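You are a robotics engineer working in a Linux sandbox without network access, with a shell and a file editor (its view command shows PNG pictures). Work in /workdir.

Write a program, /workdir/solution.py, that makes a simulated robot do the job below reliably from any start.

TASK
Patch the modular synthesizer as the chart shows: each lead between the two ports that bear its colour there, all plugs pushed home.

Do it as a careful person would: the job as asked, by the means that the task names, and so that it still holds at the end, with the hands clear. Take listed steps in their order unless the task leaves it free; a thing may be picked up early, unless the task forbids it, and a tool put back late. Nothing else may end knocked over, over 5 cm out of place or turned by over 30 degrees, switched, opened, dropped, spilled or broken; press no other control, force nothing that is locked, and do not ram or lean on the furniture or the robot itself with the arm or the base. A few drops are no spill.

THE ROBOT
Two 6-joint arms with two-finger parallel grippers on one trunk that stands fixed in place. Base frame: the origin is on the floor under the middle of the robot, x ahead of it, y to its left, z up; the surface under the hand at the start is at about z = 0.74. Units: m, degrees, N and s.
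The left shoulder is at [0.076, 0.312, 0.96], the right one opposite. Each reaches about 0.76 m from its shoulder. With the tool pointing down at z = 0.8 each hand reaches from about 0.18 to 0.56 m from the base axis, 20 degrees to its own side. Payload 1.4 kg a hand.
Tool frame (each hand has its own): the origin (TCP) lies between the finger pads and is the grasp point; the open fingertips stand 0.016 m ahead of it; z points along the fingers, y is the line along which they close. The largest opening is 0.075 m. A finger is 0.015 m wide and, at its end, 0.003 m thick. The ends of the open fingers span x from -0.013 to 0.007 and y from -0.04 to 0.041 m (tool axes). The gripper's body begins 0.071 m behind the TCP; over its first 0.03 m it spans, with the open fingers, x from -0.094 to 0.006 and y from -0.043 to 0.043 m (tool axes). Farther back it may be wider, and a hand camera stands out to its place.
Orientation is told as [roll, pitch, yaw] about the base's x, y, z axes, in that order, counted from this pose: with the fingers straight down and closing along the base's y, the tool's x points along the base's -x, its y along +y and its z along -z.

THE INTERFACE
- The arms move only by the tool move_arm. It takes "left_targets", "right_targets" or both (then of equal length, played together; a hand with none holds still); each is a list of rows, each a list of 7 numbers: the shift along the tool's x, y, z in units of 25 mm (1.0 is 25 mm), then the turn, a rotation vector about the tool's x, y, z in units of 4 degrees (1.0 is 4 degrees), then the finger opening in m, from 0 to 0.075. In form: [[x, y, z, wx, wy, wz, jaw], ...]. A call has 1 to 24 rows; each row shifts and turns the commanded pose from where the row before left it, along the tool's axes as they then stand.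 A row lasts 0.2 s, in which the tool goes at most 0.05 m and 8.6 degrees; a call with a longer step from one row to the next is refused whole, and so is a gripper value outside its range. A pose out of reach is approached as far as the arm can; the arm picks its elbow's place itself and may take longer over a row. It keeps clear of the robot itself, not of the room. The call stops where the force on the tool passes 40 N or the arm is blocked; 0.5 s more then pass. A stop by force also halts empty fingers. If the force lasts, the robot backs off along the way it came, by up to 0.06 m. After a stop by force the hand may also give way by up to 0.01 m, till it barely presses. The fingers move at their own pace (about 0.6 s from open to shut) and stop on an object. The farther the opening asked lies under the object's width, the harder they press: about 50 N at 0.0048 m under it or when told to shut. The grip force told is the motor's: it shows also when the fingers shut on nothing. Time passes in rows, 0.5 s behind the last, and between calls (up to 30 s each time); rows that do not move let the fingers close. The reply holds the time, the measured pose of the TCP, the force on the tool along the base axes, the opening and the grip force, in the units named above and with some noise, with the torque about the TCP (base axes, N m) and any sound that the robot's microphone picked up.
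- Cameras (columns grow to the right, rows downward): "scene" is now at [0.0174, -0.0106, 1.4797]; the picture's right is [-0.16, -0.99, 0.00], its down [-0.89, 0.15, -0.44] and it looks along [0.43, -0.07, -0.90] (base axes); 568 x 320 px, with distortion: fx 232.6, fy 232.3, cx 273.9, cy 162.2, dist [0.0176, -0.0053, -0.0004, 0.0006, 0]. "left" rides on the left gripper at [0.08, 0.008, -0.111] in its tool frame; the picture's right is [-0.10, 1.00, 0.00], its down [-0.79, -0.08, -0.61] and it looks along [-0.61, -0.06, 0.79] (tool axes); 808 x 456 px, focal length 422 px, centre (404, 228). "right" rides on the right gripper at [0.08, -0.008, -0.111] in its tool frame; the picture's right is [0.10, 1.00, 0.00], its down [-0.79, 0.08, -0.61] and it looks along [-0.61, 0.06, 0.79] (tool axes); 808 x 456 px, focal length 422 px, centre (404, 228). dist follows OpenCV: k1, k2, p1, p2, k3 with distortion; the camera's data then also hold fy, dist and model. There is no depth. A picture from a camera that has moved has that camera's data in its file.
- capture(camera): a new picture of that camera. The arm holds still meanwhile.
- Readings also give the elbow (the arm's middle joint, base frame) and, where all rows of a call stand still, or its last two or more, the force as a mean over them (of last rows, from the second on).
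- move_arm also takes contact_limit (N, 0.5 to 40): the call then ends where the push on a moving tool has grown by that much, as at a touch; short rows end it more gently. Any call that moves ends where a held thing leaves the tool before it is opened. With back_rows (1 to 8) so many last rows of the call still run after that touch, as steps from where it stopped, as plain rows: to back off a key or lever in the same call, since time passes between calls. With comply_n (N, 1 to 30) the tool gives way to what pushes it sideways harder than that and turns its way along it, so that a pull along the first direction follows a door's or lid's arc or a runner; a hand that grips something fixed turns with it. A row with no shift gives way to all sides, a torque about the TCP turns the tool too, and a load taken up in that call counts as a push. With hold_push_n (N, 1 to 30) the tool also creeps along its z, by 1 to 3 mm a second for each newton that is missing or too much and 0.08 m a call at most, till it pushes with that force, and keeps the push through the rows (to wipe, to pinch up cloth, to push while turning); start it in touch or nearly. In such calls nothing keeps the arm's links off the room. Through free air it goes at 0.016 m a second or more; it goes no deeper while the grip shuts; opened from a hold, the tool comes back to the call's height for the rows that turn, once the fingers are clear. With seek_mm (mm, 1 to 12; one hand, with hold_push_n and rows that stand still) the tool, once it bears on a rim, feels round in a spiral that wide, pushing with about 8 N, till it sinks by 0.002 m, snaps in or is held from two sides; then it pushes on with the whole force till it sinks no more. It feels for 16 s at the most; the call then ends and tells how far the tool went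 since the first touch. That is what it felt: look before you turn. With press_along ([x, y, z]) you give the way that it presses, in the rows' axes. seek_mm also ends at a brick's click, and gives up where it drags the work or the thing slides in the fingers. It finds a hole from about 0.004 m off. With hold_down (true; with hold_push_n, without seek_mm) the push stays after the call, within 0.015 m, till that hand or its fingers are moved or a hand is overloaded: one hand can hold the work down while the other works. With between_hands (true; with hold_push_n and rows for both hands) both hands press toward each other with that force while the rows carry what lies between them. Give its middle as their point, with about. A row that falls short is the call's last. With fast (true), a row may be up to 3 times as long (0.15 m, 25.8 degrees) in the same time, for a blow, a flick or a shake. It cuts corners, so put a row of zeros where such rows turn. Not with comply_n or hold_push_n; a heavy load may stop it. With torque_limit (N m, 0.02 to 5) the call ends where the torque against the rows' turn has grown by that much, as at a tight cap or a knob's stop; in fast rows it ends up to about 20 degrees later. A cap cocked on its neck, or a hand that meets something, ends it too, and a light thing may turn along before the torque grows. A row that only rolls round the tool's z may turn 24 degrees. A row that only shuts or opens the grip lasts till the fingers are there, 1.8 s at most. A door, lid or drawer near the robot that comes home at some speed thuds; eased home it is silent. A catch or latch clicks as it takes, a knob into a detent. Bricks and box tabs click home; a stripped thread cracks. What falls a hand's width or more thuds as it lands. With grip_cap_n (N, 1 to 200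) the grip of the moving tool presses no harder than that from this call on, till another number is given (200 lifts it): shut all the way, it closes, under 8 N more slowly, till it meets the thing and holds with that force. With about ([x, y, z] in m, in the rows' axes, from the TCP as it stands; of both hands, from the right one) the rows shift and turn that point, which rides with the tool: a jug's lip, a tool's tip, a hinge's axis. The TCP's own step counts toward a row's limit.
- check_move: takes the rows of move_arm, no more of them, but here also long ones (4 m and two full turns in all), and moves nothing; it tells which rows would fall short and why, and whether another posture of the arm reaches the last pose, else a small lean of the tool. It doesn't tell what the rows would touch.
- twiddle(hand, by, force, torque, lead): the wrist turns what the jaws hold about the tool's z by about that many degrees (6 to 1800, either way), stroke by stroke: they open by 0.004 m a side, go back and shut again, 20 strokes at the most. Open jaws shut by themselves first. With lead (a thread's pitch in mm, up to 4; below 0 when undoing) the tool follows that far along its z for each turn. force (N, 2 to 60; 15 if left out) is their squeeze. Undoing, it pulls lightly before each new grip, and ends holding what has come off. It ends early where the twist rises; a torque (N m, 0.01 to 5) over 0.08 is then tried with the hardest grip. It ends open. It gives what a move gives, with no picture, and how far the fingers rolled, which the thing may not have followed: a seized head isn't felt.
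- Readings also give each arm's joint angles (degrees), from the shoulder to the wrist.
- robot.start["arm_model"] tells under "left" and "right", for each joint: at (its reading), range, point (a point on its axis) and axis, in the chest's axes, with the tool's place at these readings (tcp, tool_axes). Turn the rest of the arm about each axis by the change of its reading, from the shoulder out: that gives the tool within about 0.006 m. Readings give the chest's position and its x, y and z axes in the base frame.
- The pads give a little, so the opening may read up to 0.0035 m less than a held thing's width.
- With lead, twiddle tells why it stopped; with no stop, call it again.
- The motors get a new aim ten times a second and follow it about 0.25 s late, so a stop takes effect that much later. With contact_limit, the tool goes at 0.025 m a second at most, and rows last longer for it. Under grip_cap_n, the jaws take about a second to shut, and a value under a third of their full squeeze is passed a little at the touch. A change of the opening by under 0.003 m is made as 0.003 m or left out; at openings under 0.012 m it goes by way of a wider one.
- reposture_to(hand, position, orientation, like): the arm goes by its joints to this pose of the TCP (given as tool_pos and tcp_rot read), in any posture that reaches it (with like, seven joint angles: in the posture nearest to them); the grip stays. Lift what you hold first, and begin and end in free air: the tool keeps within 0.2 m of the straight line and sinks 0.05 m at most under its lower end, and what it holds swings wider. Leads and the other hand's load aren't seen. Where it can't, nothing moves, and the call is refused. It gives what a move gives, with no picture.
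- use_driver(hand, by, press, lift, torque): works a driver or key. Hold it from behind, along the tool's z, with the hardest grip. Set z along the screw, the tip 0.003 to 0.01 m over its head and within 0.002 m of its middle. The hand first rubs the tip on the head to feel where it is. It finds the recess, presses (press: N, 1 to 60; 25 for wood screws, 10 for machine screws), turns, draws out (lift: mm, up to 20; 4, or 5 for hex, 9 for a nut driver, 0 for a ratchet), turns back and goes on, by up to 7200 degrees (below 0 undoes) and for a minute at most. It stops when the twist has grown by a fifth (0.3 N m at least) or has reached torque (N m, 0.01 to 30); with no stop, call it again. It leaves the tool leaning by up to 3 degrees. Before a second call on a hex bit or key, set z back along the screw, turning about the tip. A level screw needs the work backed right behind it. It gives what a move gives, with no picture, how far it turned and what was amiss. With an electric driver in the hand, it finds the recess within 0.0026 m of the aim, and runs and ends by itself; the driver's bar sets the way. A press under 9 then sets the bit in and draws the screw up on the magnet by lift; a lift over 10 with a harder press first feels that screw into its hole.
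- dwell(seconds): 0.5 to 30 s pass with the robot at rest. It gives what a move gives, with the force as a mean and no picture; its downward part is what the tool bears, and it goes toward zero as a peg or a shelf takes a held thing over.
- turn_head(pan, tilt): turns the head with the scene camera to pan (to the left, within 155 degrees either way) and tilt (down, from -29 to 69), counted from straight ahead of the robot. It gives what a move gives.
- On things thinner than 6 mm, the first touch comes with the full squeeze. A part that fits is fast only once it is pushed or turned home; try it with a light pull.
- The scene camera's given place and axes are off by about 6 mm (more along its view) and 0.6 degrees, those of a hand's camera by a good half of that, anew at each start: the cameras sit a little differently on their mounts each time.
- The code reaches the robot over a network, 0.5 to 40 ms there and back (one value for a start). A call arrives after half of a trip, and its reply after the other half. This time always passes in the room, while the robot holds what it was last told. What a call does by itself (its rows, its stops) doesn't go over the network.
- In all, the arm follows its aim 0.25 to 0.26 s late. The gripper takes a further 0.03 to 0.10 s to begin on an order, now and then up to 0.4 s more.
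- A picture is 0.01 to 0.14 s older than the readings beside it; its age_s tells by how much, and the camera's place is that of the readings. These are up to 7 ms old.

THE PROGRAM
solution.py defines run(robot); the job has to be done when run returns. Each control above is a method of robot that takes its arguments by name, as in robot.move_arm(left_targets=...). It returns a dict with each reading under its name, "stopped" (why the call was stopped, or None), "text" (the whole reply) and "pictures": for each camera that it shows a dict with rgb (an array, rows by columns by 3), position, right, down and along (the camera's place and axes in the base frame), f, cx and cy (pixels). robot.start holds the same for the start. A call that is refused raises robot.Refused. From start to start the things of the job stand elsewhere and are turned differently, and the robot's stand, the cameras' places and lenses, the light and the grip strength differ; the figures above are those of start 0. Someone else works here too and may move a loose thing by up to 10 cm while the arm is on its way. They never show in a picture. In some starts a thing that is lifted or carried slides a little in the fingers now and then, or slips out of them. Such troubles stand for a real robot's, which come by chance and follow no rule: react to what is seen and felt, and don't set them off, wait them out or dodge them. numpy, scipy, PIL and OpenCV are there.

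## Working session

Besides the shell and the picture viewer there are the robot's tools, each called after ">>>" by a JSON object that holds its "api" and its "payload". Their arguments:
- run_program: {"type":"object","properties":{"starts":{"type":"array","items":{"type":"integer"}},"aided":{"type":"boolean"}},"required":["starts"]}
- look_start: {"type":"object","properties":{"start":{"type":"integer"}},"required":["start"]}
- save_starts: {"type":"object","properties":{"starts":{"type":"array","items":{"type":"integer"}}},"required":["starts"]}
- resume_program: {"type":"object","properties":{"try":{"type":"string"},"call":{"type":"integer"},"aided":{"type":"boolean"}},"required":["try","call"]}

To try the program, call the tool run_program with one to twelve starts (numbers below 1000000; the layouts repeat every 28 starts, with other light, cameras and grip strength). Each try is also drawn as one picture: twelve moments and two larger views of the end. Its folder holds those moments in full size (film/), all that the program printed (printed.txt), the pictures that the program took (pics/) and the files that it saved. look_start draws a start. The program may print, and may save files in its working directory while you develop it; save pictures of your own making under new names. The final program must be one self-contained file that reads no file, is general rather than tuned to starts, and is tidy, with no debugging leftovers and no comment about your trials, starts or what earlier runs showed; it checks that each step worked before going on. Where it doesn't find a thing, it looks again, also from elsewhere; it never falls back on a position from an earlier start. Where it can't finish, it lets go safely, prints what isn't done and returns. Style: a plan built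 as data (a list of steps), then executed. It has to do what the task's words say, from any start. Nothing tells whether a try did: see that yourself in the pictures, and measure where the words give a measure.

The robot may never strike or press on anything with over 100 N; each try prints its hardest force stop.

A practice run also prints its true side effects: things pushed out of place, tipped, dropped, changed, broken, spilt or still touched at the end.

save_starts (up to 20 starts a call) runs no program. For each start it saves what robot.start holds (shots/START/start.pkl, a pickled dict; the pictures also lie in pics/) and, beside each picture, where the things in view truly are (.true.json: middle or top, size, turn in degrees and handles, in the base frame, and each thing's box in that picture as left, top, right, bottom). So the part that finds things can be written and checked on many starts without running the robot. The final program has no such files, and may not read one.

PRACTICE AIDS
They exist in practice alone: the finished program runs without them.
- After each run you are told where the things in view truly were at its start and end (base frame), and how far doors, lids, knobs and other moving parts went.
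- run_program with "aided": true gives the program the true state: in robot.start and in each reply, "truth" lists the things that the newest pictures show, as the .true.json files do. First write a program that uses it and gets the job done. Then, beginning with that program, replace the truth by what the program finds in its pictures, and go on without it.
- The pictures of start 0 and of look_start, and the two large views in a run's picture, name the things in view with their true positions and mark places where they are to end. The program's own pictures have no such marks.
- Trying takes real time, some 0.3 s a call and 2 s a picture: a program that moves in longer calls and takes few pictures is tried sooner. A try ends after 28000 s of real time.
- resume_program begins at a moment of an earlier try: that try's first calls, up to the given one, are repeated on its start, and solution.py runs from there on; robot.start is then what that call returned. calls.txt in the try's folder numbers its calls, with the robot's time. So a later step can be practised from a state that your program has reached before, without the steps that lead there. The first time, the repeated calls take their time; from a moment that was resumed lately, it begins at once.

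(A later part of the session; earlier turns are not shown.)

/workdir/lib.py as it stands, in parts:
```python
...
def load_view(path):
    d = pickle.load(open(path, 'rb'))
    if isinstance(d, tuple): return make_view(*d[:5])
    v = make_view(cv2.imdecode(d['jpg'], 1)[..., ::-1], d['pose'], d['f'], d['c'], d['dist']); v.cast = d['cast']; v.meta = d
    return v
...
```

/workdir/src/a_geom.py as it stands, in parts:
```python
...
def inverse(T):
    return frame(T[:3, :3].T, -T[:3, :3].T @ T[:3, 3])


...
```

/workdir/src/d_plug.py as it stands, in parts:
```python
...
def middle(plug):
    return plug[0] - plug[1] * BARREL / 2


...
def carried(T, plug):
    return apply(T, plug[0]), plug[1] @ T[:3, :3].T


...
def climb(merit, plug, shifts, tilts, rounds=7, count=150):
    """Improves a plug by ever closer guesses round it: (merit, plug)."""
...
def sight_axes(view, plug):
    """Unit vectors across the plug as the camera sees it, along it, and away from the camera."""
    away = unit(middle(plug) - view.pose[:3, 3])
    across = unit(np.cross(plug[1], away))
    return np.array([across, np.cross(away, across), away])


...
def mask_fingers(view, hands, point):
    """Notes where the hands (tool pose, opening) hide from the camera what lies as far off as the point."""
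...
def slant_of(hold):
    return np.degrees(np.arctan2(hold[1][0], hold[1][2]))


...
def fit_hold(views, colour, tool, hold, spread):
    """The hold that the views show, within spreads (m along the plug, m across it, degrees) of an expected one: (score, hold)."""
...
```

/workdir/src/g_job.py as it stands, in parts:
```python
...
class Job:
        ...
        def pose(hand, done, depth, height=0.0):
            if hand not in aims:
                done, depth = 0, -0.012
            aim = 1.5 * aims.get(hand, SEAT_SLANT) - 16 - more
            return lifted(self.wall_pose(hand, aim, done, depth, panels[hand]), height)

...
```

```bash
cd /workdir && sed -n 228,392p src/g_job.py
```

```text
                raise Trouble('the hanging plug is not to be seen')
            return found

        def grasp(short=0.0):
            """The hand stays upright, so that the cord passes between the fingers; the pads right a plug that leans."""
            return gripping((plug[0] - 0.0165 * (plug[1] + UP) - short * heading, -UP), hold, heading)

        hand.jaw = OPEN
        self.rig.travel({hand: lifted(grasp(0.09), 0.02)})
        plug = sight((0.025, 0.15), (0.04, 0.4), (0.04, 0.9))
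        hand.jaw = jaw = min(0.04 + 0.05 * np.linalg.norm(plug[1][:2]), OPEN)
        hand.go(grasp(0.045), step=0.015)
        first = plug = sight((0.01, 0.15), (0.02, 0.3))
        hand.go(grasp(0.003), step=0.015)
        for _ in range(8):
            before, plug = plug, sight((0.008, 0.15))
            if np.linalg.norm(middle(plug) - middle(first)) > 0.035:
                break
            if gap(grasp(), hand.pose)[0] > 0.007:
                hand.go(grasp(), step=0.015)
            elif np.linalg.norm(middle(plug) - middle(before)) < 0.007:
                hand.settle(grasp())
                self.close_on(hand, hold)
                view = hand.look()
                mask_fingers(view, [(hand.pose, hand.width)], middle(plug))
                expected = hold_at(slant_of(carried(inverse(hand.pose), plug)), 0.0165, DEEP_PAD)
                score, hand.held = fit_hold([view], colour, hand.pose, expected, (0.005, 0.005, 8))
                LOG('   caught', round(score, 2), round(slant_of(hand.held), 1), np.round(np.array(grip_of(hand.held)) * 1000, 1))
                KEEP(self.rig, view, 'caught_' + colour, carried(hand.pose, hand.held))
                if firmly_held(hand.held, TURNABLE, -0.002):
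                    return
                hand.held = None
                hand.grip(jaw)
        raise Trouble('the hanging plug does not keep still')

    def hand_back(self, hand):
        """Lets go of a badly held plug so that it hangs from the other hand. The cord stays slack, as it keeps a kink."""
        holder, side = hand.other, hand.other.side
        high, heading = self.hang_pose(holder), compass(60 * side)
        axes = tool_axes(0, -TAKE_SLANT, 60 * side) @ turn(UP * np.radians(100 * side if slant_of(hand.held) < -20 else 0))
        low = frame(axes, self.free_end(holder, high) + 0.06 * UP - 0.025 * heading - axes @ hand.held[0])
        passing, facing = self.passing(holder), self.facing(0.19)
        self.rig.move({h: [facing[h], passing[h], last] for h, last in ((holder, high), (hand, low))})
        hand.held = None
        hand.grip(0.04)
        hand.go(frame(p=-0.08 * heading) @ low)

    # ------------------------------------------------------------ turning plugs in the fingers

    def facing(self, height=0.12):
        """Poses over the panel from which each hand sees the ports and the other's plug."""
        centre = apply(self.panel, (-0.005, 0, height)) * (1, 0.6, 1)
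        return {hand: frame(tool_axes(0, -12, -28 * hand.side), centre + (0, 0.093 * hand.side, 0)) for hand in self.hands}

    def measure(self, colour, hands, spread, tag):
        """Looks with both cameras and learns how these hands hold their plugs, which may have changed by spread
        (m, degrees). Gives the views, the panel as each hand has to take it, and the hands whose plugs were not seen."""
        views = {hand: hand.look() for hand in self.hands}
        panels = self.rig.sight_with_both(views)
        tools = {hand: view.pose @ inverse(hand.link.camera_in_tool()) for hand, view in views.items()}
        unseen = []
        for hand in hands:
            for view in views.values():
                mask_fingers(view, [(tools[h], h.width) for h in self.hands], middle(carried(tools[hand], hand.held)))
            hold = track_hold(views[hand], views[hand.other], colour, tools[hand], hand.held, spread)
            if hold is None:
                unseen.append(hand)
            else:
                hand.held = hold
            LOG('   hold', hand.name, hold is not None, np.round(hand.held[0] * 1000, 1), round(slant_of(hand.held), 1), np.round(np.array(grip_of(hand.held)) * 1000, 1), TRUTH(self.rig, colour, hand))
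            for view in views.values(): KEEP(self.rig, view, f'{tag}_{colour}_{hand.name}', carried(tools[hand], hand.held))
        return views, panels, unseen

    def slants(self, hand, port):
        """The least, the best and the greatest slant of a plug with which a hand comes handily at a port."""
        poses = {slant: self.over(hand, hold_at(slant), port, HEADINGS[0]) for slant in range(-4, 37, 2)}
        fit = [slant for slant, pose in poses.items() if self.has_room(hand, pose)] or [-4, 12]
        return fit[0], min(max(SEAT_SLANT, fit[0] + 8), fit[-1] - 5), fit[-1] + 1

    def wall_pose(self, hand, aim, done, depth, panel):
        """The tool pose that has the pin's tip so deep in the case's back wall, with a share of its turn to the slant
        aim done. The tip rides up the wall as the plug comes upright, so that friction helps the turn."""
        pitch, slant = -17 * (1 - done) + (4 - aim) * done, slant_of(hand.held) * (1 - done) + aim * done
        axes = panel[:3, :3] @ tool_axes(0, pitch, -8 * hand.side)
        spot = (CASE[1, 0] + PIN_RADIUS - depth, 0.09 * hand.side - np.clip(self.panel[1, 3] / 2, -0.05, 0.05),
                -0.013 - 0.013 * np.sin(np.radians(slant + pitch)))
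        tip = tip_of(swivelled(hand.held, slant))
        return hand.in_reach(frame(axes, apply(panel, spot) - axes @ tip), tip)

    def swivel(self, aims, panels, more):
        """Presses lightly held plugs' pins against the case's back wall till the plugs have the slants {hand: aim}.
        As the pads spring back, it turns them farther than that, and by more degrees on top."""
        rig, outward = self.rig, self.panel[:3, 0]

        def pose(hand, done, depth, height=0.0):
            if hand not in aims:
                done, depth = 0, -0.012
            aim = 1.5 * aims.get(hand, SEAT_SLANT) - 16 - more
            return lifted(self.wall_pose(hand, aim, done, depth, panels[hand]), height)

        rig.move({h: [pose(h, 0, -0.012, 0.12), pose(h, 0, -0.008, 0.03), pose(h, 0, -0.008)] for h in self.hands})
        CHECKPOINT(self, 'wall')
        rig.squeeze(aims, 3)
        rig.move({hand: [pose(hand, done, depth) for done, depth in ((0, 0.004), (0.15, 0.008), (0.85, 0.008))]
                  for hand in aims}, step=0.003, contact_limit=25)
        for _ in range(6):
            short = {hand: (hand.pose - pose(hand, 1, 0))[:3, 3] @ outward for hand in aims}
            LOG('   short', np.round(np.array(list(short.values())) * 1000, 1), np.round(list(aims.values())), [np.round((hand.pose - pose(hand, 1, 0))[2, 3] * 1000, 1) for hand in aims])
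            if max(short.values()) < 0.001:
                break
            rig.play({hand: [frame(p=(0.4 * UP - outward) * np.clip(by, 0.0015, 0.004) * (by >= 0.001)) @ hand.commanded]
                      for hand, by in short.items()})
        rig.squeeze(aims, 200)
        for hand, aim in aims.items():
            hand.held = swivelled(hand.held, aim)
        facing = self.facing()
        rig.move({h: [pose(h, 0, -0.015), pose(h, 0, -0.015, 0.13), facing[h]] for h in self.hands})

    def ready_both(self, colour):
        """Gets both held plugs fit for their ports. Tells whether they are; if not, a badly held one now hangs free."""
        upper = max(self.hands, key=lambda hand: hand.pose[2, 3])
        if upper.pose[2, 3] > 1.12:
            self.rig.move({hand: [self.passing(upper)[hand], self.facing(0.19)[hand]] for hand in self.hands})
        self.rig.move({hand: [lifted(hand.pose, max(0.0, pose[2, 3] - hand.pose[2, 3])), pose]
                       for hand, pose in self.facing().items()})
        for attempt in range(4):
            _, panels, unseen = self.measure(colour, self.hands, (0.003, 0.003, 9), 'before' if attempt == 0 else 'after')
            aims = {}
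            for hand, port in zip(self.hands, self.leads[colour]):
                least, best, greatest = self.slants(hand, port)
                if hand in unseen or not firmly_held(hand.held, (least, TURNABLE[1])):
                    self.hand_back(hand)
                    return False
                at_edge = grip_of(hand.held)[1] > 0.004     # a further turn would push it off the pads
                if slant_of(hand.held) > (greatest if at_edge else min(greatest, 31)):
                    aims[hand] = best
            if not aims:
                return True
            self.swivel(aims, panels, 4 * attempt)
        raise Trouble('a plug does not turn in the fingers')

    # ------------------------------------------------------------ plugging in

    def over(self, hand, hold, port, heading):
        """The tool pose that has a held plug upright over a port."""
        return gripping((apply(self.panel, PORTS[port]) + UP * 0.024, -UP), hold, compass(-heading * hand.side))

    def has_room(self, hand, over, room=0.006, spare=4.0):
        """Whether a hand can push a plug home from this pose, and rock it."""
        angles = [hand.angles(pose, spare) for pose in (over, lifted(over, -0.03), over @ ROCKED)]
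        return all(q is not None and self.rig.clearance({hand: q}, alone=True) >= room for q in angles)

    def station(self, hand, hold, port, headings=HEADINGS):
        """Poses for a hand over a port and for the other hand to watch from the side. With a plug of its own, that one
        stands farther back if it can, so that the slack cord comes down behind the ports."""
        side, spot = hand.side, apply(self.panel, PORTS[port])
        overs = [(heading, self.over(hand, hold, port, heading)) for heading in headings]
        options = [{hand: over, hand.other: frame(tool_axes(0, -18, bearing * side), spot + (ahead, -apart * side, 0.09))}
                   for heading, over in overs if self.has_room(hand, over, 0.002, 2.0)
                   for ahead, apart, bearing in WATCHING if ahead <= 0.02 or (heading < 60 and hand.other.held is not None)]
        return options[self.rig.choose(({**o, hand: o[hand] @ ROCKED} for o in options), room=0.002, spare=2.0, index=True)]

    def hover(self, colour, hand, port, headings):
        """Brings a held plug over its port. Gives the hand's view there, the port's place and the hand's heading."""
        for _ in range(3):
```

```bash
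cd /workdir && cat src/f_rig.py && cat dev.py
```

```text
# ---------------------------------------------------------------- moving and looking

OPEN = 0.075
SWING_ROWS = 5      # one swing of a hanging lead; a move that starts and ends over as many rows leaves it calm
# Balls (x, y, z, radius) that cover a hand behind its fingertips, in its tool frame.
HAND_BALLS = np.array([(-0.008, 0, -0.018, 0.020), (-0.022, 0, -0.048, 0.034), (-0.044, 0, -0.088, 0.056),
                       (-0.044, 0, -0.135, 0.045), (-0.055, 0, -0.185, 0.050), (0.086, 0, -0.120, 0.032),
                       (0.030, 0, -0.135, 0.022)])
BALL_RADII = np.r_[HAND_BALLS[:, 3], [0.048] * 9]
ARM_GUARD = 0.012       # the robot keeps its arms this much farther apart than the balls tell
BASE_PLATE = np.array([(-0.3, -0.5, 0.78), (0.155, 0.5, 0.86)])
HEAD_POST = np.array([(-0.1, -0.04, 0.78), (0.06, 0.04, 1.5)])
CASE = np.array([(-0.030, -0.165, -0.048), (0.109, 0.165, 0.0)])
PATCH_FIELD = np.array([(-0.006, -0.143, 0.0), (0.082, 0.143, 0.036)])


class Trouble(Exception):
    """A step did not work."""


def heard(reply, sound):
    return any(line.startswith('heard') and sound in line for line in reply['text'].splitlines())


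def lifted(pose, height):
    return frame(p=UP * height) @ pose


def compass(degrees):
    return np.array([np.cos(np.radians(degrees)), np.sin(np.radians(degrees)), 0])


def box_distance(box, points):
    beyond = np.maximum(box[0] - points, points - box[1])
    return np.linalg.norm(np.maximum(beyond, 0), axis=-1) + np.minimum(beyond.max(-1), 0)


def balls(tool, pivots, axes):
    """The centres of the balls that cover a hand and its arm."""
    motor = pivots[4] + 0.012 * axes[4] * np.sign(axes[4] @ (pivots[4] - pivots[5]))
    return np.vstack([apply(tool, HAND_BALLS[:, :3]), motor, np.linspace(pivots[3], pivots[2], 5),
                      np.linspace(pivots[2], pivots[1], 4)[1:]])


class Hand:
    """One arm, moved and read in true poses."""

    def __init__(self, rig, name):
        self.rig, self.name = rig, name
        self.side = 1 if name == 'left' else -1
        self.link = Linkage(rig.robot.start, name)
        self.commanded = self.told
        self.jaw = min(self.width, OPEN)
        self.held = None            # the plug in the fingers, in the tool frame
        self.cast = np.array([0.03, 0.08], np.float32)
        self.calibrated = False

    @property
    def other(self):
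        return self.rig.hands[self.name == 'left']

    @property
    def told(self):
        return tool_pose(self.rig.reply, self.name)

    @property
    def q(self):
        rounded = np.radians(self.rig.reply[self.name + '_joint angles'])[self.link.used]
        q = self.link.solve(self.told, rounded)
        return rounded if q is None else q

    @property
    def pose(self):
        return self.link.true_pose(self.q)

    @property
    def width(self):
        return self.rig.reply[self.name + '_gripper_width']

    def angles(self, pose, spare=1.0):
        """The joint angles for a pose, or None if they come within spare degrees of a limit."""
        q = self.link.angles_for(pose, self.q)
        return q if self.link.slack(q) >= spare else None

    def in_reach(self, pose, about=np.zeros(3)):
        """The pose, tipped forward about a point of the tool frame as far as the arm needs to get there."""
        for tilt in np.radians(np.arange(0, 33, 4)):
            tipped = pose @ frame(turn((0, -tilt, 0)), about) @ frame(p=-about)
            if self.angles(tipped, 6.0) is not None:
                return tipped
        return pose

    def rows(self, poses):
        """The rows of move_arm that lead the commanded pose through these poses, as they are read."""
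        steps = [inverse(a) @ b for a, b in zip([self.commanded] + poses, poses)]
        return [[float(v) for v in (*step[:3, 3] / 0.025, *np.degrees(rotvec(step[:3, :3])) / 4, self.jaw)]
                for step in steps]

    def send(self, rows, **options):
        return self.rig.call('move_arm', **{self.name + '_targets': rows}, **options)

    def resync(self):
        self.commanded = self.told

    def go(self, *poses, **options):
        return self.rig.move({self: poses}, **options)

    def shift(self, by, step=0.01, **options):
        """Shifts the commanded pose in a straight line. Tells whether it got there without a stop."""
        n = int(np.linalg.norm(by) / step) + 1
        return self.rig.play({self: [frame(p=np.asarray(by) * (k + 1) / n) @ self.commanded for k in range(n)]}, **options)

    def settle(self, pose, tries=3):
        """Goes to a pose near by and works the rest of the error out against the joints' friction."""
        if np.any(np.greater(gap(pose, self.pose), (0.015, 2.0))):
            self.go(pose, step=0.015)
        for _ in range(tries):
            now, commanded = self.pose, self.commanded
            LOG('   settle', np.round((pose - now)[:3, 3] * 1000, 1), round(gap(pose, now)[1], 1))
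            if np.all(np.less(gap(pose, now), (0.001, 0.7))):
                break
            axes = pose[:3, :3] @ now[:3, :3].T @ commanded[:3, :3]
            self.rig.play({self: [frame(axes, (commanded + pose - now)[:3, 3])]})

    def grip(self, jaw, **options):
        self.jaw = jaw
        self.send([[0, 0, 0, 0, 0, 0, jaw]], **options)

    def look(self):
        view = self.rig.picture(self.name)
        view.pose, view.cast = self.pose @ self.link.camera_in_tool(), self.cast
        return view

    def aimed_at(self, point, distance, bearing, dip):
        """The tool pose whose camera sees the point, from a bearing and down by dip (degrees), clear of the fingers."""
        axes, aim = tool_axes(0, dip - 64, bearing), self.link.camera[:3, 3] + distance * np.array([-0.44, 0, 0.90])
        return self.in_reach(frame(axes, point - axes @ aim), aim)


class Rig:
    """The robot, with what it has learnt about itself and about the room."""

    def __init__(self, robot):
        self.robot, self.reply = robot, robot.start
        self.hands = [Hand(self, name) for name in HANDS]
        self.calibration = Calibration({hand.name: hand.link for hand in self.hands})
        self.panel = Panel()
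        self.chart = chart_pose(0.50, 0.0, 0.0)
        self.moved = True
        self.pops = 0       # heard and not accounted for; a plug pops as it leaves its port

    def call(self, control, **arguments):
        try:
            self.reply = getattr(self.robot, control)(**arguments)
        except self.robot.Refused as refusal:
            raise Trouble(f'a call was refused: {refusal}')
        self.pops += heard(self.reply, 'pop')
        self.moved = control != 'dwell'
        return self.reply

    def picture(self, camera):
        """A picture taken at rest."""
        if self.moved:
            self.call('dwell', seconds=0.5)
        return View(self.robot.capture(camera=camera)['pictures'][camera])

    def clearance(self, angles, alone=False):
        """The least room (m) round the arms that have these joint angles; an arm left out stays where it is."""
        true, told = {}, {}
        for hand in self.hands:
            link, q = hand.link, angles[hand] if hand in angles else hand.q
            true[hand], told[hand] = balls(*link.chain(q + link.offsets, link.seat())), balls(*link.chain(q))
        rooms = [(np.linalg.norm(a[:, None] - b[None], axis=2) - BALL_RADII[:, None] - BALL_RADII).min() - ARM_GUARD
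                 for a, b in (true.values(), told.values()) if not alone]
        for hand in angles:
            centres = true[hand]
            distances = [centres[:, 2] - TABLE_Z, box_distance(CARD, apply(inverse(self.chart), centres)) - 0.01]
            distances += [box_distance(box, c) for box in (BASE_PLATE, HEAD_POST) for c in (centres, told[hand])]
            if self.calibration.rough:
                local = apply(inverse(self.calibration.panel()), centres)
                distances += [box_distance(CASE, local), box_distance(PATCH_FIELD, local) + (np.arange(len(local)) < 2)]
            margins = np.min(distances, 0) - BALL_RADII
            rooms.append(margins[:-2].min())
        return min(rooms)

    def choose(self, options, room=0.008, spare=6.0, alone=False, index=False):
        """The first of the options {hand: pose} that is in reach and clear, else the clearest."""
        best = (-0.008, None)
        for k, option in enumerate(options):
            angles = {hand: hand.angles(pose, spare) for hand, pose in option.items()}
            if all(q is not None for q in angles.values()):
                clearance = self.clearance(angles, alone)
                if clearance > best[0]:
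                    best = (clearance, k if index else option)
                if clearance >= room:
                    break
        if best[1] is None:
            raise Trouble('no pose in reach is clear')
        return best[1]

    def play(self, paths, **options):
        """Leads the commanded poses along paths {hand: poses}. Tells whether they got through without a stop."""
        for first in range(0, max(map(len, paths.values())), 24):
            parts = {hand: poses[first:first + 24] for hand, poses in paths.items()}
            reply = self.call('move_arm', **{hand.name + '_targets': hand.rows(part) for hand, part in parts.items()},
                              **options)
            for hand, part in parts.items():
                hand.commanded = hand.told if reply['stopped'] else part[-1]
            if reply['stopped']:
                self.check_holds()
                return False
        self.check_holds()
        return True

    def squeeze(self, hands, newtons):
        self.call('move_arm', **{hand.name + '_targets': [[0.0] * 7] for hand in hands}, grip_cap_n=newtons)

    def check_holds(self):
        lost = [hand for hand in self.hands if hand.held is not None and hand.width < 0.006]
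        for hand in lost:
            hand.held = None
        if lost:
            raise Trouble('a plug has slipped out')

    def joint_paths(self, goals):
        """Closely spaced joint angles {hand: angles} from the commanded poses through goals {hand: poses}."""
        paths = {}
        for hand, poses in goals.items():
            start = hand.link.solve(hand.commanded, hand.q)
            stops = [hand.q if start is None else start]
            stops += [hand.angles(pose) for pose in (*map(hand.in_reach, poses[:-1]), poses[-1])]
            if any(q is None for q in stops):
                return None
            paths[hand] = np.vstack([stops[:1]] + [np.linspace(a, b, 13)[1:] for a, b in zip(stops, stops[1:])])
        return paths

    def move(self, goals, step=0.035, spin=7.5, ease=False, **options):
        """Moves the hands through goals {hand: poses}, by their joints. Only a call with options may stop early."""
        paths = self.joint_paths(goals)
        if paths is None:
            raise Trouble('a pose is out of reach')
        tools = [[hand.link.chain(q)[0] for q in path] for hand, path in paths.items()]
        costs = np.max([[np.max(np.divide(gap(a, b), (step, spin))) for a, b in zip(t, t[1:])] for t in tools], 0)
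        along = np.r_[0, np.cumsum(costs + 1e-9)]
        paces = np.ones(int(along[-1]) + 1)
        if ease:
            paces = np.convolve(paces, np.ones(SWING_ROWS))
        marks = np.minimum(np.cumsum(paces) / paces.sum(), 1) * along[-1]
        done = self.play({hand: [hand.link.chain(q)[0] for q in interp1d(along, path, axis=0)(marks)]
                          for hand, path in paths.items()}, **options)
        if options:
            return done
        misses = np.array([gap(hand.commanded, hand.told) for hand in goals])
        LOG('   arrived', np.round(misses * [1000, 1], 1).tolist())
        for hand, (distance, angle) in zip(goals, misses):
            if distance > 0.007 or angle > 2.5:
                hand.resync()
        if not done or (misses > (0.025, 10)).any():
            raise Trouble('a move was stopped or fell short')
        return True

    def travel(self, goals, **pace):
        """Moves the hands to goals {hand: pose} by the lowest way that is clear."""
        best, starts = (-np.inf, None), {hand: hand.pose for hand in goals}
        rest = {hand: hand.q for hand in self.hands if hand not in goals}
        for up, down in ((0, 0), (0.06, 0), (0, 0.06), (0.06, 0.06), (0.12, 0.06), (0.06, 0.12), (0.12, 0.12), (0.2, 0.2)):
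            route = {hand: [lifted(starts[hand], up)] * bool(up) + [lifted(goal, down)] * bool(down) + [goal]
                     for hand, goal in goals.items()}
            paths = self.joint_paths(route)
            if paths is None:
                continue
            rooms = [self.clearance({**rest, **dict(zip(paths, qs))}) for qs in list(zip(*paths.values()))[::2]]
            room = min(rooms) - min(rooms[0], rooms[-1], 0.02)
            best = max(best, (room, route), key=lambda item: item[0])
            if room > -0.002:
                break
        LOG('   travel', round(best[0], 3), best[1] and [len(r) for r in best[1].values()])
        if best[0] < -0.03:
            raise Trouble('there is no clear way')
        self.move(best[1], **pace)

    def sight_panel(self, hand, view, guess=None):
        """Finds the panel in a hand's picture and learns from it. Gives the panel's pose as that hand has to take
        it, and sets the picture's pose by the panel; or gives None."""
        expected = inverse(view.pose) @ (self.calibration.panel() if guess is None else guess)
        found = self.panel.locate(view, expected, hand.calibrated and guess is None)
        if found is None:
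            LOG('   panel', hand.name, 'not found')
            return None
        in_camera, places = found
        if not self.panel.learnt:
            self.panel.learn(view, in_camera)
        seen = hand.pose @ hand.link.camera_in_tool() @ in_camera
        shift = apply(seen - self.calibration.panel(), places)
        if hand.calibrated and np.linalg.norm(shift[:, :2], axis=1).mean() > 0.005 + abs(shift[:, 2].mean()):
            LOG('   PANEL MOVED', np.round(seen[:3, 3], 4))
            self.calibration.place_panel(seen)
        self.calibration.add(hand.name, hand.q, in_camera, places)
        self.calibration.fit()
        view.pose = self.calibration.panel() @ inverse(in_camera)
        LOG('   panel', hand.name, len(places), np.round(gap(view.pose @ inverse(hand.link.camera_in_tool()), hand.pose) * np.array([1000, 1]), 1))
        return hand.pose @ hand.link.camera_in_tool() @ in_camera

    def sight_with_both(self, views):
        """sight_panel for pictures {hand: view}, of which one at least has to show the panel."""
        panels = {hand: self.sight_panel(hand, view) for hand, view in views.items()}
        if all(panel is None for panel in panels.values()):
            panels = {hand: self.sight_panel(hand, view, find_panel_roughly(view)[1]) for hand, view in views.items()}
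        if all(panel is None for panel in panels.values()):
            raise Trouble('the panel is not to be seen')
        return {hand: self.calibration.panel() if panel is None else panel for hand, panel in panels.items()}
import pickle, time, os
_log = None
def LOG(*a):
    global _log
    if _log is None: _log = open('log.txt', 'w')
    print(*a, file=_log, flush=True)
class Counted:
    def __init__(self, robot, n=0): self._r = robot; self.n = n; self.start = robot.start; self.Refused = robot.Refused; self.truth = None; self.synth = None
    def __getattr__(self, k):
        f = getattr(self._r, k)
        def g(**kw):
            r = f(**kw); self.n += 1
            if k == 'capture':
                self.truth = (self.truth or [])[-40:] + list(r.get('truth') or [])
                self.synth = ([getattr(self, 'synth')] + [t for t in self.truth if 'synth' in t['name']])[-1]
                LOG(f'#{self.n} capture', kw['camera'], [l for l in r['text'].split('\n') if 'heard' in l] or '')
            elif 'time' in r:
                hs = [h for h in HANDS if h + '_targets' in kw]
                extra = [l[:150] for l in r['text'].split('\n') if not l.startswith(('left_', 'right_', 'left joints', 'right joints', 'chest', 'head', 'time', 'stopped', 'stops so far'))]
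                LOG(f'#{self.n} {k} t={r["time"]}', {a: b for a, b in kw.items() if 'targets' not in a and a != 'press_along'} or '',
                    *[f"{h[0].upper()} {len(kw[h + '_targets'])} {r[h + '_tool_pos']} F{r[h + '_ft_force']} w{r[h + '_gripper_width']}/{r[h + '_gripper_force']}" for h in hs], (r['stopped'] or '')[:110], extra or '')
            return r
        return g
def KEEP(rig, view, tag, *plugs):
    """saves a view with its pose and plugs for later study"""
    name = f'v{rig.robot.n:04d}_{tag}'
    while os.path.exists(name + '.pkl'): name += '+'
    ok, png = cv2.imencode('.jpg', view.rgb[..., ::-1], [1, 97])
    pickle.dump(dict(jpg=png, pose=view.pose, f=view.f, c=view.c, dist=view.dist, cast=view.cast, plugs=plugs,
                     truth=[(t['name'], np.array(t['centre']) - gauge(rig), t.get('tilt')) for t in (rig.robot.truth or [])[-30:] if 'plug' in t['name']],
                     tools=[(h.pose, h.width) for h in rig.hands], cams=[h.link.camera_in_tool() for h in rig.hands],
                     panel=rig.calibration.panel() if rig.calibration.rough else None), open(name + '.pkl', 'wb'))
def CHECKPOINT(job, name):
    if os.path.exists(f'ck_{job.rig.robot.n}_{name}.pkl'): return
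    rig = job.rig; robot = rig.robot; rig.robot = None; sheet = rig.panel.sheet; rig.panel.sheet = None; reply = rig.reply
    rig.reply = {k: v for k, v in reply.items() if k != 'pictures'}
    import io
    class P(pickle.Pickler):
        def reducer_override(self, o):
            if isinstance(o, type) and globals().get(o.__name__) is o: return str, ('CLS' + o.__name__,)
            return NotImplemented
    def flat(o): return {k: v for k, v in o.__dict__.items()}
    st = dict(n=robot.n, start={k: v for k, v in robot.start.items()}, reply=rig.reply, chart=rig.chart,
              hands=[({k: v for k, v in flat(h).items() if k not in ('rig', 'link')}, flat(h.link)) for h in rig.hands],
              cal={k: v for k, v in flat(rig.calibration).items() if k != 'linkages'}, panel={k: v for k, v in flat(rig.panel).items() if k != 'sheet'},
              job={k: ({c: h.name for c, h in v.items()} if k == 'nearest' else {h.name: x for h, x in v.items()} if k == 'vacant' else v) for k, v in flat(job).items() if k not in ('rig', 'hands', 'troubles')})
    st['start'] = dict(st['start'], pictures={k: dict(p, rgb=p['rgb'][:8, :8]) for k, p in st['start']['pictures'].items()})
    pickle.dump(st, open(f'ck_{robot.n}_{name}.pkl', 'wb')); LOG('CHECKPOINT', name, robot.n)
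    rig.robot, rig.panel.sheet, rig.reply = robot, sheet, reply
def restore(robot, path):
    st = pickle.load(open(path, 'rb'))
    r = Counted(robot, st['n']); r.start = st['start']; job = Job(r); rig = job.rig; rig.reply = st['reply']; rig.chart = st['chart']
    for h, (d, l) in zip(rig.hands, st['hands']): h.__dict__.update(d); h.link.__dict__.update(l)
    rig.calibration.__dict__.update(st['cal']); rig.panel.__dict__.update(st['panel']); job.__dict__.update(st['job'])
    for h in rig.hands: h.calibrated = True
    job.nearest = {c: rig.hands[HANDS.index(n)] for c, n in job.nearest.items()}
    job.vacant = {rig.hands[HANDS.index(n)]: x for n, x in job.vacant.items()}
    return job
def draw_plug(view, plug, im=None, col=(255, 0, 255), S=1):
    im = view.rgb.copy() if im is None else im
    for uv in outlines(view, (plug[0][None], plug[1][None]))[0][0]:
        if np.all(np.abs(uv) < 5000): cv2.circle(im, tuple(np.round((uv + .5) * S - .5).astype(int).tolist()), 1, col, -1)
    return im
def gauge(rig):
    t = getattr(rig.robot, 'synth', None)
    return np.zeros(3) if t is None else (np.array(t['centre']) - apply(rig.calibration.panel(), (0.0395, 0, 0))) * (1, 1, 0)
def true_plug(rig, colour, c, within):
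    ts = [t for t in rig.robot.truth or [] if t['name'].startswith(colour + ' plug') and np.linalg.norm(np.array(t['centre']) - gauge(rig) - c) < within]
    return (np.array(ts[-1]['centre']) - gauge(rig), ts[-1].get('tilt')) if ts else None
def TRUTH(rig, colour, hand):
    plug = carried(hand.pose, hand.held)
    return f"tilt {np.degrees(np.arccos(-plug[1][2])):.1f} " + TRUE(rig, colour, plug)
def TRUE(rig, colour, plug):
    t = true_plug(rig, colour, middle(plug), 0.04)
    return '' if not t else f"true d {np.round((t[0] - middle(plug)) * 1000, 1)} tilt {t[1]}"
def DEV_FIX(rig, colour, plug, around):
    t = true_plug(rig, colour, around, 0.12)
    if t and np.linalg.norm(t[0] - middle(plug)) > 0.008:
        LOG('   DEV_FIX used'); return t[0] - UP * 0.011, -UP
    return plug
def DEV_TROUBLE(job):
    job.troubles = getattr(job, 'troubles', 0) + 1
    CHECKPOINT(job, 'trouble')
    if job.troubles >= MAX_TROUBLES: raise SystemExit
MAX_TROUBLES = 12
```

```bash
cd /workdir && ls runs | tail -15; d=$(ls -d runs/060*); grep -v "settle\|arrived\|dwell\|panel \|travel\|     fit" $d/log.txt | grep -v "^#.*capture" | cut -c1-170 | grep -v "^#" | head -120
```

```text
055_start500040
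056_start500039
057_start500040
058_start500040
059_start599984
059_start599985
059_start599986
059_start599987
059_start599988
059_start599989
059_start599990
059_start599991
059_start599992
059_start599993
060_start599986
======= yellow
   hanging 0.59 [40.5 20.2 25.8] [ 0.18 -0.71 -0.68] [-38.6  47.2  73.3] 
   hanging 0.64 [-3.7  8.7 -0.7] [ 0.19 -0.73 -0.65] [-13.   -1.8  34.7] 
   hanging 0.63 [  4.1 -12.3   0.8] [ 0.17 -0.7  -0.69] [-6.2 -5.4 16.8] 
   hanging 0.62 [-2.5  4.2 -0.7] [ 0.17 -0.71 -0.68] [ 5.2 -1.2 -1.8] 
   hanging 0.67 [ 3.2 -6.   1.4] [ 0.17 -0.69 -0.71] [-5.4 -1.7  6.2] 
   hanging 0.67 [-0.2  0.9 -0.1] [ 0.15 -0.7  -0.7 ] [-4.8 -1.2  5.5] 
   caught 0.57 20.3 [15.4 -3.2]
CHECKPOINT taken 315
   hold left True [ 8.2 -0.1 18.3] 15.2 [  9.2 -10.1] tilt 2.5 
   hold right True [-1.8  0.3 27.3] 16.0 [15.3  2.1] tilt 3.3 
   hanging 0.12 [-15.4 -20.8   3.9] [-0.01  0.06 -1.  ] [-28.6 -25.2  98. ] 
   hanging 0.6 [87.7 53.  61.4] [ 0.41 -0.58 -0.7 ] [-66.4 100.6  54.5] 
   hanging 0.08 [-28.9  -3.9   5.1] [-0.01  0.08 -1.  ] [-26.7 -28.3  38. ] 
   hanging 0.11 [-37.2 -19.5 -16.6] [-0.04 -0.26 -0.97] [ -9.5 -41.   53.1] 
TROUBLE the hanging plug is not to be seen
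CHECKPOINT trouble 330
   hanging 0.62 [34.7 29.7 26.5] [-0.72 -0.06 -0.7 ] [-46.   55.5  90.1] 
   hanging 0.62 [ 21.7 -23.3   1.1] [ 0.08 -0.71 -0.7 ] [-29.3  -4.6  55.8] 
   hanging 0.64 [-1.9  6.7 -1.9] [ 0.18 -0.71 -0.68] [ 4.5  1.9 -0.3] 
   hanging 0.68 [-2.7  1.4  1.6] [ 0.11 -0.73 -0.68] [-4.5 -0.5 -0.9] 
   caught 0.57 24.7 [14.3 -6.7]
CHECKPOINT taken 350
   hold left True [10.5 -0.8 17.4] 20.7 [ 10.2 -11.7] tilt 8.3 
   hold right True [-1.6  0.3 26.7] 17.7 [14.7  2.2] tilt 5.0 
   hanging 0.18 [ 7.2 35.  -3.1] [ 0.12  0.   -0.99] [-9.7 30.  74.4] 
   hanging 0.16 [ 6.2 32.  -1. ] [ 0.05 -0.06 -1.  ] [-12.3  28.4  74.8] 
   hanging 0.35 [ 52.5 102.4  54.8] [-0.84  0.1  -0.54] [-52.6 117.6  44.6] 
TROUBLE the hanging plug is not to be seen
CHECKPOINT trouble 362
   hanging 0.15 [-56.6  -7.5   4.4] [-0.01  0.2  -0.98] [-25.8 -60.   82.1] 
   hanging 0.17 [ 25.4  48.2 -43.2] [ 0.03  0.1  -1.  ] [30.7 34.5 74.7] 
   hanging 0.16 [-6.3 10.1  6.9] [ 0.09 -0.09 -0.99] [-25.3  -6.9  74.5] 
TROUBLE the hanging plug is not to be seen
CHECKPOINT trouble 369
======= take the hands clear
CHECKPOINT done 374
```

```bash
cd /workdir && ls runs/060_start599986/ | head -60; ls runs/060_start599986/pics | head -60; cat show.py
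```

```text
calls.txt
ck_315_taken.pkl
ck_330_trouble.pkl
ck_350_taken.pkl
ck_362_trouble.pkl
ck_369_trouble.pkl
ck_374_done.pkl
film
film.png
log.txt
pics
printed.txt
solution.py
v0297_hang_yellow.pkl
v0300_hang_yellow.pkl
v0303_hang_yellow.pkl
v0306_hang_yellow.pkl
v0309_hang_yellow.pkl
v0310_hang_yellow.pkl
v0315_caught_yellow.pkl
v0320_before_yellow_left+.pkl
v0320_before_yellow_left.pkl
v0320_before_yellow_right+.pkl
v0320_before_yellow_right.pkl
v0326_hang_yellow.pkl
v0329_hang_yellow.pkl
v0336_hang_yellow.pkl
v0339_hang_yellow.pkl
v0342_hang_yellow.pkl
v0345_hang_yellow.pkl
v0350_caught_yellow.pkl
v0355_before_yellow_left+.pkl
v0355_before_yellow_left.pkl
v0355_before_yellow_right+.pkl
v0355_before_yellow_right.pkl
v0361_hang_yellow.pkl
v0368_hang_yellow.pkl
335_left.json
335_left.png
339_left.json
339_left.png
342_left.json
342_left.png
345_left.json
345_left.png
348_left.json
348_left.png
349_left.json
349_left.png
354_left.json
354_left.png
358_left.json
358_left.png
359_right.json
359_right.png
366_left.json
366_left.png
369_left.json
369_left.png
376_left.json
376_left.png
379_left.json
379_left.png
382_left.json
382_left.png
386_left.json
386_left.png
391_left.json
391_left.png
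395_left.json
395_left.png
396_right.json
396_right.png
402_left.json
402_left.png
410_left.json
410_left.png
import sys
from lib import *
# show.py RUN GLOB COLS W H SCALE : crops around the first plug
run,pat,cols,W,H,S=sys.argv[1],sys.argv[2],int(sys.argv[3]),int(sys.argv[4]),int(sys.argv[5]),float(sys.argv[6])
fs=sorted(sum([glob.glob(f'runs/{run}/v{p}*.pkl') for p in pat.split(',')],[]))
ims=[]
for f in fs:
    v=load_view(f); pl=v.meta['plugs']
    im=cv2.resize(v.rgb,None,fx=S,fy=S,interpolation=cv2.INTER_CUBIC if S>1 else cv2.INTER_AREA)
    if len(sys.argv)<8:
        for p in pl: draw_plug(v,p,im,S=S)
    c=v.project(middle(pl[0])) if pl else v.size/2
    w,h=int(min(W,808)*S),int(min(H,456)*S)
    x=int(np.clip(c[0]*S-w/2,0,im.shape[1]-w)); y=int(np.clip(c[1]*S-h/2,0,im.shape[0]-h))
    im=im[y:y+h,x:x+w,::-1].copy(); cv2.putText(im,f.split('/')[-1][1:-4]+' '+f.split('/')[1][-3:],(4,14),0,.5,(255,255,255),1)
    ims.append(np.pad(im,((0,2),(0,2),(0,0))))
while len(ims)%cols: ims.append(0*ims[0])
cv2.imwrite('view/a.png',np.vstack([np.hstack(ims[i:i+cols]) for i in range(0,len(ims),cols)]))
```

```bash
cd /workdir && python3 show.py 060_start599986 '0297*,0326*,0336*,0361*,0368*,0320_before_yellow_right+' 2 808 456 0.9
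```

```text
(no output)
```

View /workdir/view/a.png

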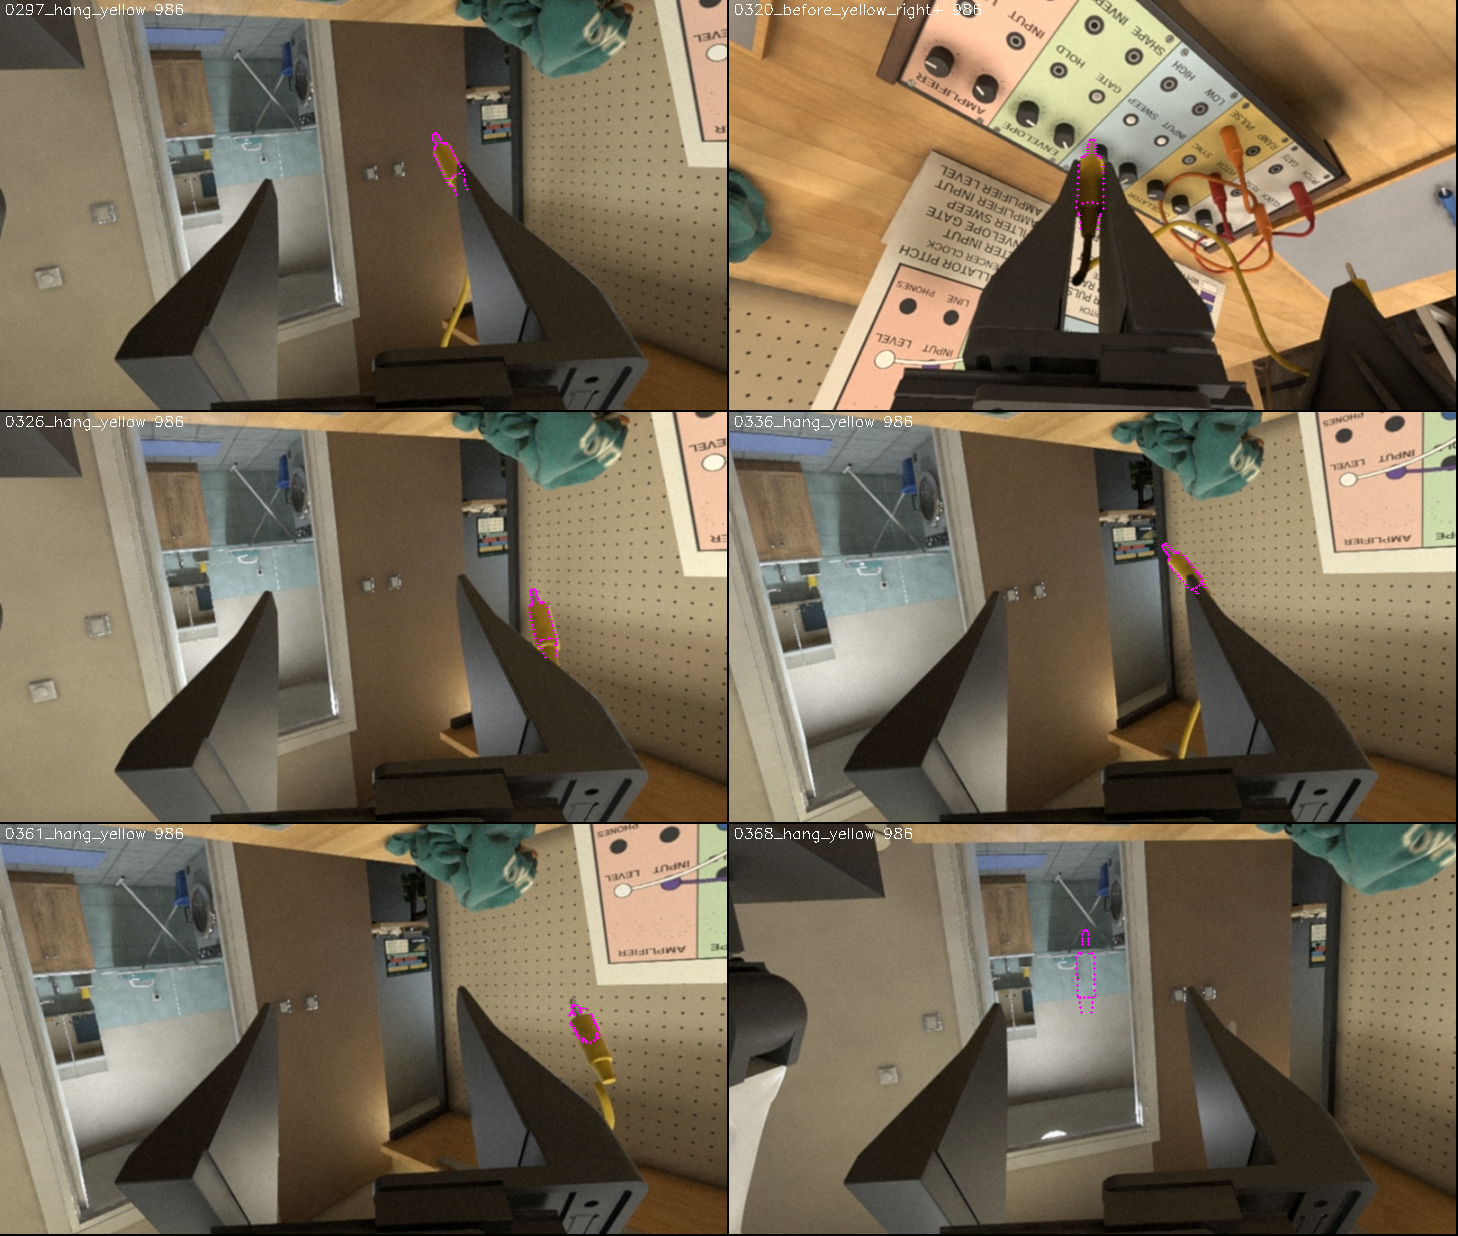

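```bash
cd /workdir && cat lib.py && cat t54.py && cat t55.py
```

```text
import glob, pickle
src = ''.join(open(f).read() for f in sorted(glob.glob('/workdir/src/*.py'))) + open('/workdir/dev.py').read()
exec(src)
LOG = print
def KEEP(*a): pass
np.set_printoptions(precision=3, suppress=True, linewidth=170)
class Fake:
    Refused = Exception; start = None
def make_view(rgb, pose, f, c, dist):
    d = dict(rgb=rgb, right=pose[:3, 0], down=pose[:3, 1], along=pose[:3, 2], position=pose[:3, 3], f=f[0], fy=f[1], cx=c[0] + .5, cy=c[1] + .5)
    if dist is not None: d['dist'] = dist
    return View(d)
def load_view(path):
    d = pickle.load(open(path, 'rb'))
    if isinstance(d, tuple): return make_view(*d[:5])
    v = make_view(cv2.imdecode(d['jpg'], 1)[..., ::-1], d['pose'], d['f'], d['c'], d['dist']); v.cast = d['cast']; v.meta = d
    return v
def old_job(s):
    st = pickle.load(open(f'/workdir/runs/024_start{s}/ck_survey.pkl', 'rb')); r = Fake(); r.start = st['start']; job = Job(r); rig = job.rig; rig.reply = st['reply']
    for h in rig.hands: h.link.__dict__.update(st['hands'][h.name][2]); h.commanded = h.told
    rig.calibration.__dict__.update(st['cal']); rig.panel.__dict__.update(st['panel'])
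    v = load_view(f'/workdir/runs/024_start{s}/scene.pkl'); rig.chart = stood_on_table(find_chart(v)[1], v.pose[:3, 3])
    return job
import glob,re,sys,numpy as np,collections
np.set_printoptions(precision=1,suppress=True,linewidth=200)
R=collections.defaultdict(list)
for d in sorted(sum((glob.glob(f'runs/{p}*') for p in sys.argv[1:]),[])):
    c=None; first=True
    for l in open(d+'/log.txt'):
        if l.startswith('======='): col=l.split()[1]; first=True; c=None
        m=re.match(r'   caught \S+ (\S+) \[(.*?)\]',l)
        if m and first: c=(float(m[1]),*map(float,m[2].split()))
        m=re.match(r'   hold (\w+) \S+ \[.*?\] (\S+) \[(.*?)\]',l)
        if m and c and first and (m[1]=='right')==(col in('red','orange','blue')):
            R[col].append((*c,float(m[2]),*map(float,m[3].split()))); first=False
for k,v in R.items(): v=np.array(v); print(k,len(v),v.mean(0),v.std(0),v[:,5].min(),v[:,5].max())
from lib import *
import sys, time
fs = sorted(glob.glob(sys.argv[1]))[::int(sys.argv[2])]
out=[]
for f in fs:
    v = load_view(f); colour = f.split('_')[-1][:-4].strip('+'); plug = v.meta['plugs'][0]
    t = min(v.meta['tools'], key=lambda t: np.linalg.norm(t[0][:3,3]-plug[0]))
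    mask_fingers(v, [t], middle(plug))
    s, p = find_hanging(v, colour, plug, 0.008, 0.15)
    out.append(f"{s:.2f}@{slant_of(carried(inverse(t[0]), p)):.0f}")
print(' '.join(out))
```

```bash
cd /workdir && cat > t58.py <<'E'
from lib import *
import sys, collections
R=collections.defaultdict(list)
for f in sorted(glob.glob('runs/059_*/v*_after_*.pkl')+glob.glob('runs/059_*/v*_before_*.pkl'))[::1]:
    hand=f.split('_')[-1][:-4]; own = (hand=='left') or (hand=='right+')
    if not own: continue
    v=load_view(f); colour=f.split('_')[-2]; plug=v.meta['plugs'][0]
    k=int(hand.startswith('right')); tool=v.pose@inverse(v.meta['cams'][k]); w=v.meta['tools'][k][1]
    mask_fingers(v,[(tool,w)],middle(plug))
    hold=carried(inverse(tool),plug)
    s,h=fit_hold([v],colour,tool,hold,(0.008,0.008,8))
    ax=sight_axes(v,plug); d=ax@(middle(carried(tool,h))-middle(plug))*1000
    R[colour,int(slant_of(hold)//15*15)].append((d[2],d[1],slant_of(h)-slant_of(hold)))
for k in sorted(R): a=np.array(R[k]); print(k,len(a),a.mean(0).round(1),a.std(0).round(1))
E
timeout 550 python3 t58.py
```

```text
('blue', 0) 3 [2.7 0.2 2.6] [3.1 0.2 2.7]
('blue', 15) 17 [-0.6 -0.2  0.5] [1.5 0.2 0.8]
('blue', 45) 10 [-0.6 -0.1  1.3] [1.2 0.2 1.7]
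('blue', 60) 10 [-0.3 -0.1 -1.5] [1.9 0.2 1.2]
('green', 0) 1 [-0.6 -0.2  0.3] [0. 0. 0.]
('green', 15) 19 [-0.6 -0.2  0.5] [2.3 0.2 0.9]
('green', 45) 11 [-0.3 -0.1 -0. ] [0.6 0.1 1.6]
('green', 60) 9 [-0.2 -0.1  0.3] [1.  0.2 1.3]
('orange', 15) 25 [ 0.6 -0.   0.7] [2.1 0.3 1. ]
('orange', 30) 1 [-4.6 -0.3 -1.1] [0. 0. 0.]
('orange', 45) 13 [-1.2 -0.2 -0.4] [2.4 0.2 3.6]
('orange', 60) 8 [ 0.3 -0.  -0.1] [0.5 0.1 1.1]
('orange', 75) 1 [-1.1 -0.   1.2] [0. 0. 0.]
('purple', 0) 3 [1.4 0.  0.9] [2.  0.1 0.7]
('purple', 15) 17 [-1.  -0.2  0.5] [1.8 0.2 0.6]
('purple', 45) 10 [-0.9 -0.1 -0.7] [2.2 0.2 2.2]
('purple', 60) 10 [-0.3 -0.3  1. ] [1.8 0.2 1.7]
('red', 0) 2 [ 2.1 -0.1  1.6] [2.3 0.2 0.8]
('red', 15) 18 [ 0.9 -0.1  1.2] [2.3 0.3 0.7]
('red', 45) 15 [ 0.3 -0.   0.8] [1.2 0.1 2.6]
('red', 60) 5 [ 0.6 -0.1 -0.4] [0.9 0.  0.7]
('white', 15) 18 [-1.3 -0.  -0.4] [2.3 0.5 1.8]
('white', 45) 9 [-0.6 -0.  -0.2] [0.6 0.1 1.5]
('white', 60) 9 [-1.3 -0.2 -0.7] [1.4 0.2 1.5]
('yellow', 0) 3 [0.3 0.  0.4] [0.9 0.1 0.3]
('yellow', 15) 28 [ 0.3 -0.1  0.9] [1.7 0.3 1.4]
('yellow', 30) 3 [-1.2  0.2 -5.9] [3.9 0.8 6.6]
('yellow', 45) 12 [ 0.5 -0.1 -0.3] [0.7 0.1 1.1]
('yellow', 60) 8 [-0.6 -0.1  1.3] [0.9 0.1 1.1]
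```

```bash
cd /workdir && cat > t59.py <<'E'
from lib import *
import sys
for f in ['0303_hang','0306_hang','0309_hang','0310_hang','0315_caught','0342_hang','0345_hang','0350_caught']:
    v=load_view(f'runs/060_start599986/v{f}_yellow.pkl'); plug=v.meta['plugs'][0]
    t=v.meta['tools'][0]; mask_fingers(v,[t],middle(plug)); ax=sight_axes(v,plug)
    out=[]
    for d in range(-20,9,4):
        p=(plug[0]+ax[2]*d/1000,plug[1])
        s,q=climb(partial(plug_scores,[v],'yellow'),p,ax*[[0.0006],[0.001],[0]],ax*[[0.04],[0],[0.08]],9)
        out.append(f'{d}:{s:.2f}@{slant_of(carried(inverse(t[0]),q)):.0f}')
    print(f,' '.join(out))
E
python3 t59.py; cat t57.py; python3 t57.py runs/060_start599986/v0306_hang_yellow.pkl runs/060_start599986/v0310_hang_yellow.pkl runs/060_start599986/v0315_caught_yellow.pkl runs/060_start599986/v0320_before_yellow_left.pkl
```

```text
0303_hang -20:0.64@13 -16:0.65@15 -12:0.65@15 -8:0.66@16 -4:0.66@17 0:0.66@19 4:0.65@21 8:0.64@23
0306_hang -20:0.55@10 -16:0.62@11 -12:0.66@13 -8:0.68@15 -4:0.69@17 0:0.69@19 4:0.67@17 8:0.67@21
0309_hang -20:0.65@13 -16:0.66@14 -12:0.67@15 -8:0.67@18 -4:0.67@17 0:0.67@20 4:0.66@22 8:0.65@24
0310_hang -20:0.65@12 -16:0.67@14 -12:0.67@16 -8:0.68@17 -4:0.68@18 0:0.68@20 4:0.67@22 8:0.64@24
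0315_caught -20:0.60@13 -16:0.61@15 -12:0.61@16 -8:0.61@18 -4:0.60@19 0:0.59@21 4:0.59@19 8:0.59@20
0342_hang -20:0.56@13 -16:0.60@15 -12:0.62@18 -8:0.63@16 -4:0.65@19 0:0.65@21 4:0.65@23 8:0.63@29
0345_hang -20:0.59@11 -16:0.63@15 -12:0.65@19 -8:0.66@19 -4:0.67@21 0:0.68@24 4:0.68@27 8:0.68@29
0350_caught -20:0.59@17 -16:0.60@18 -12:0.61@20 -8:0.62@22 -4:0.61@23 0:0.62@24 4:0.61@26 8:0.61@26
from lib import *
import sys
ims=[]
for f in sys.argv[1:]:
    v=load_view(f); S=3; im=cv2.resize(v.rgb,None,fx=S,fy=S,interpolation=cv2.INTER_CUBIC)
    im=np.clip(im*1.5,0,255).astype(np.uint8)
    for p in v.meta['plugs']: draw_plug(v,p,im,S=S)
    c=v.project(middle(v.meta['plugs'][0])) if '+' in f else (404,220)
    ims.append(im[int(c[1]-90)*S:int(c[1]+90)*S,int(c[0]-55)*S:int(c[0]+55)*S,::-1])
cv2.imwrite('view/a.png',np.hstack(ims))
```

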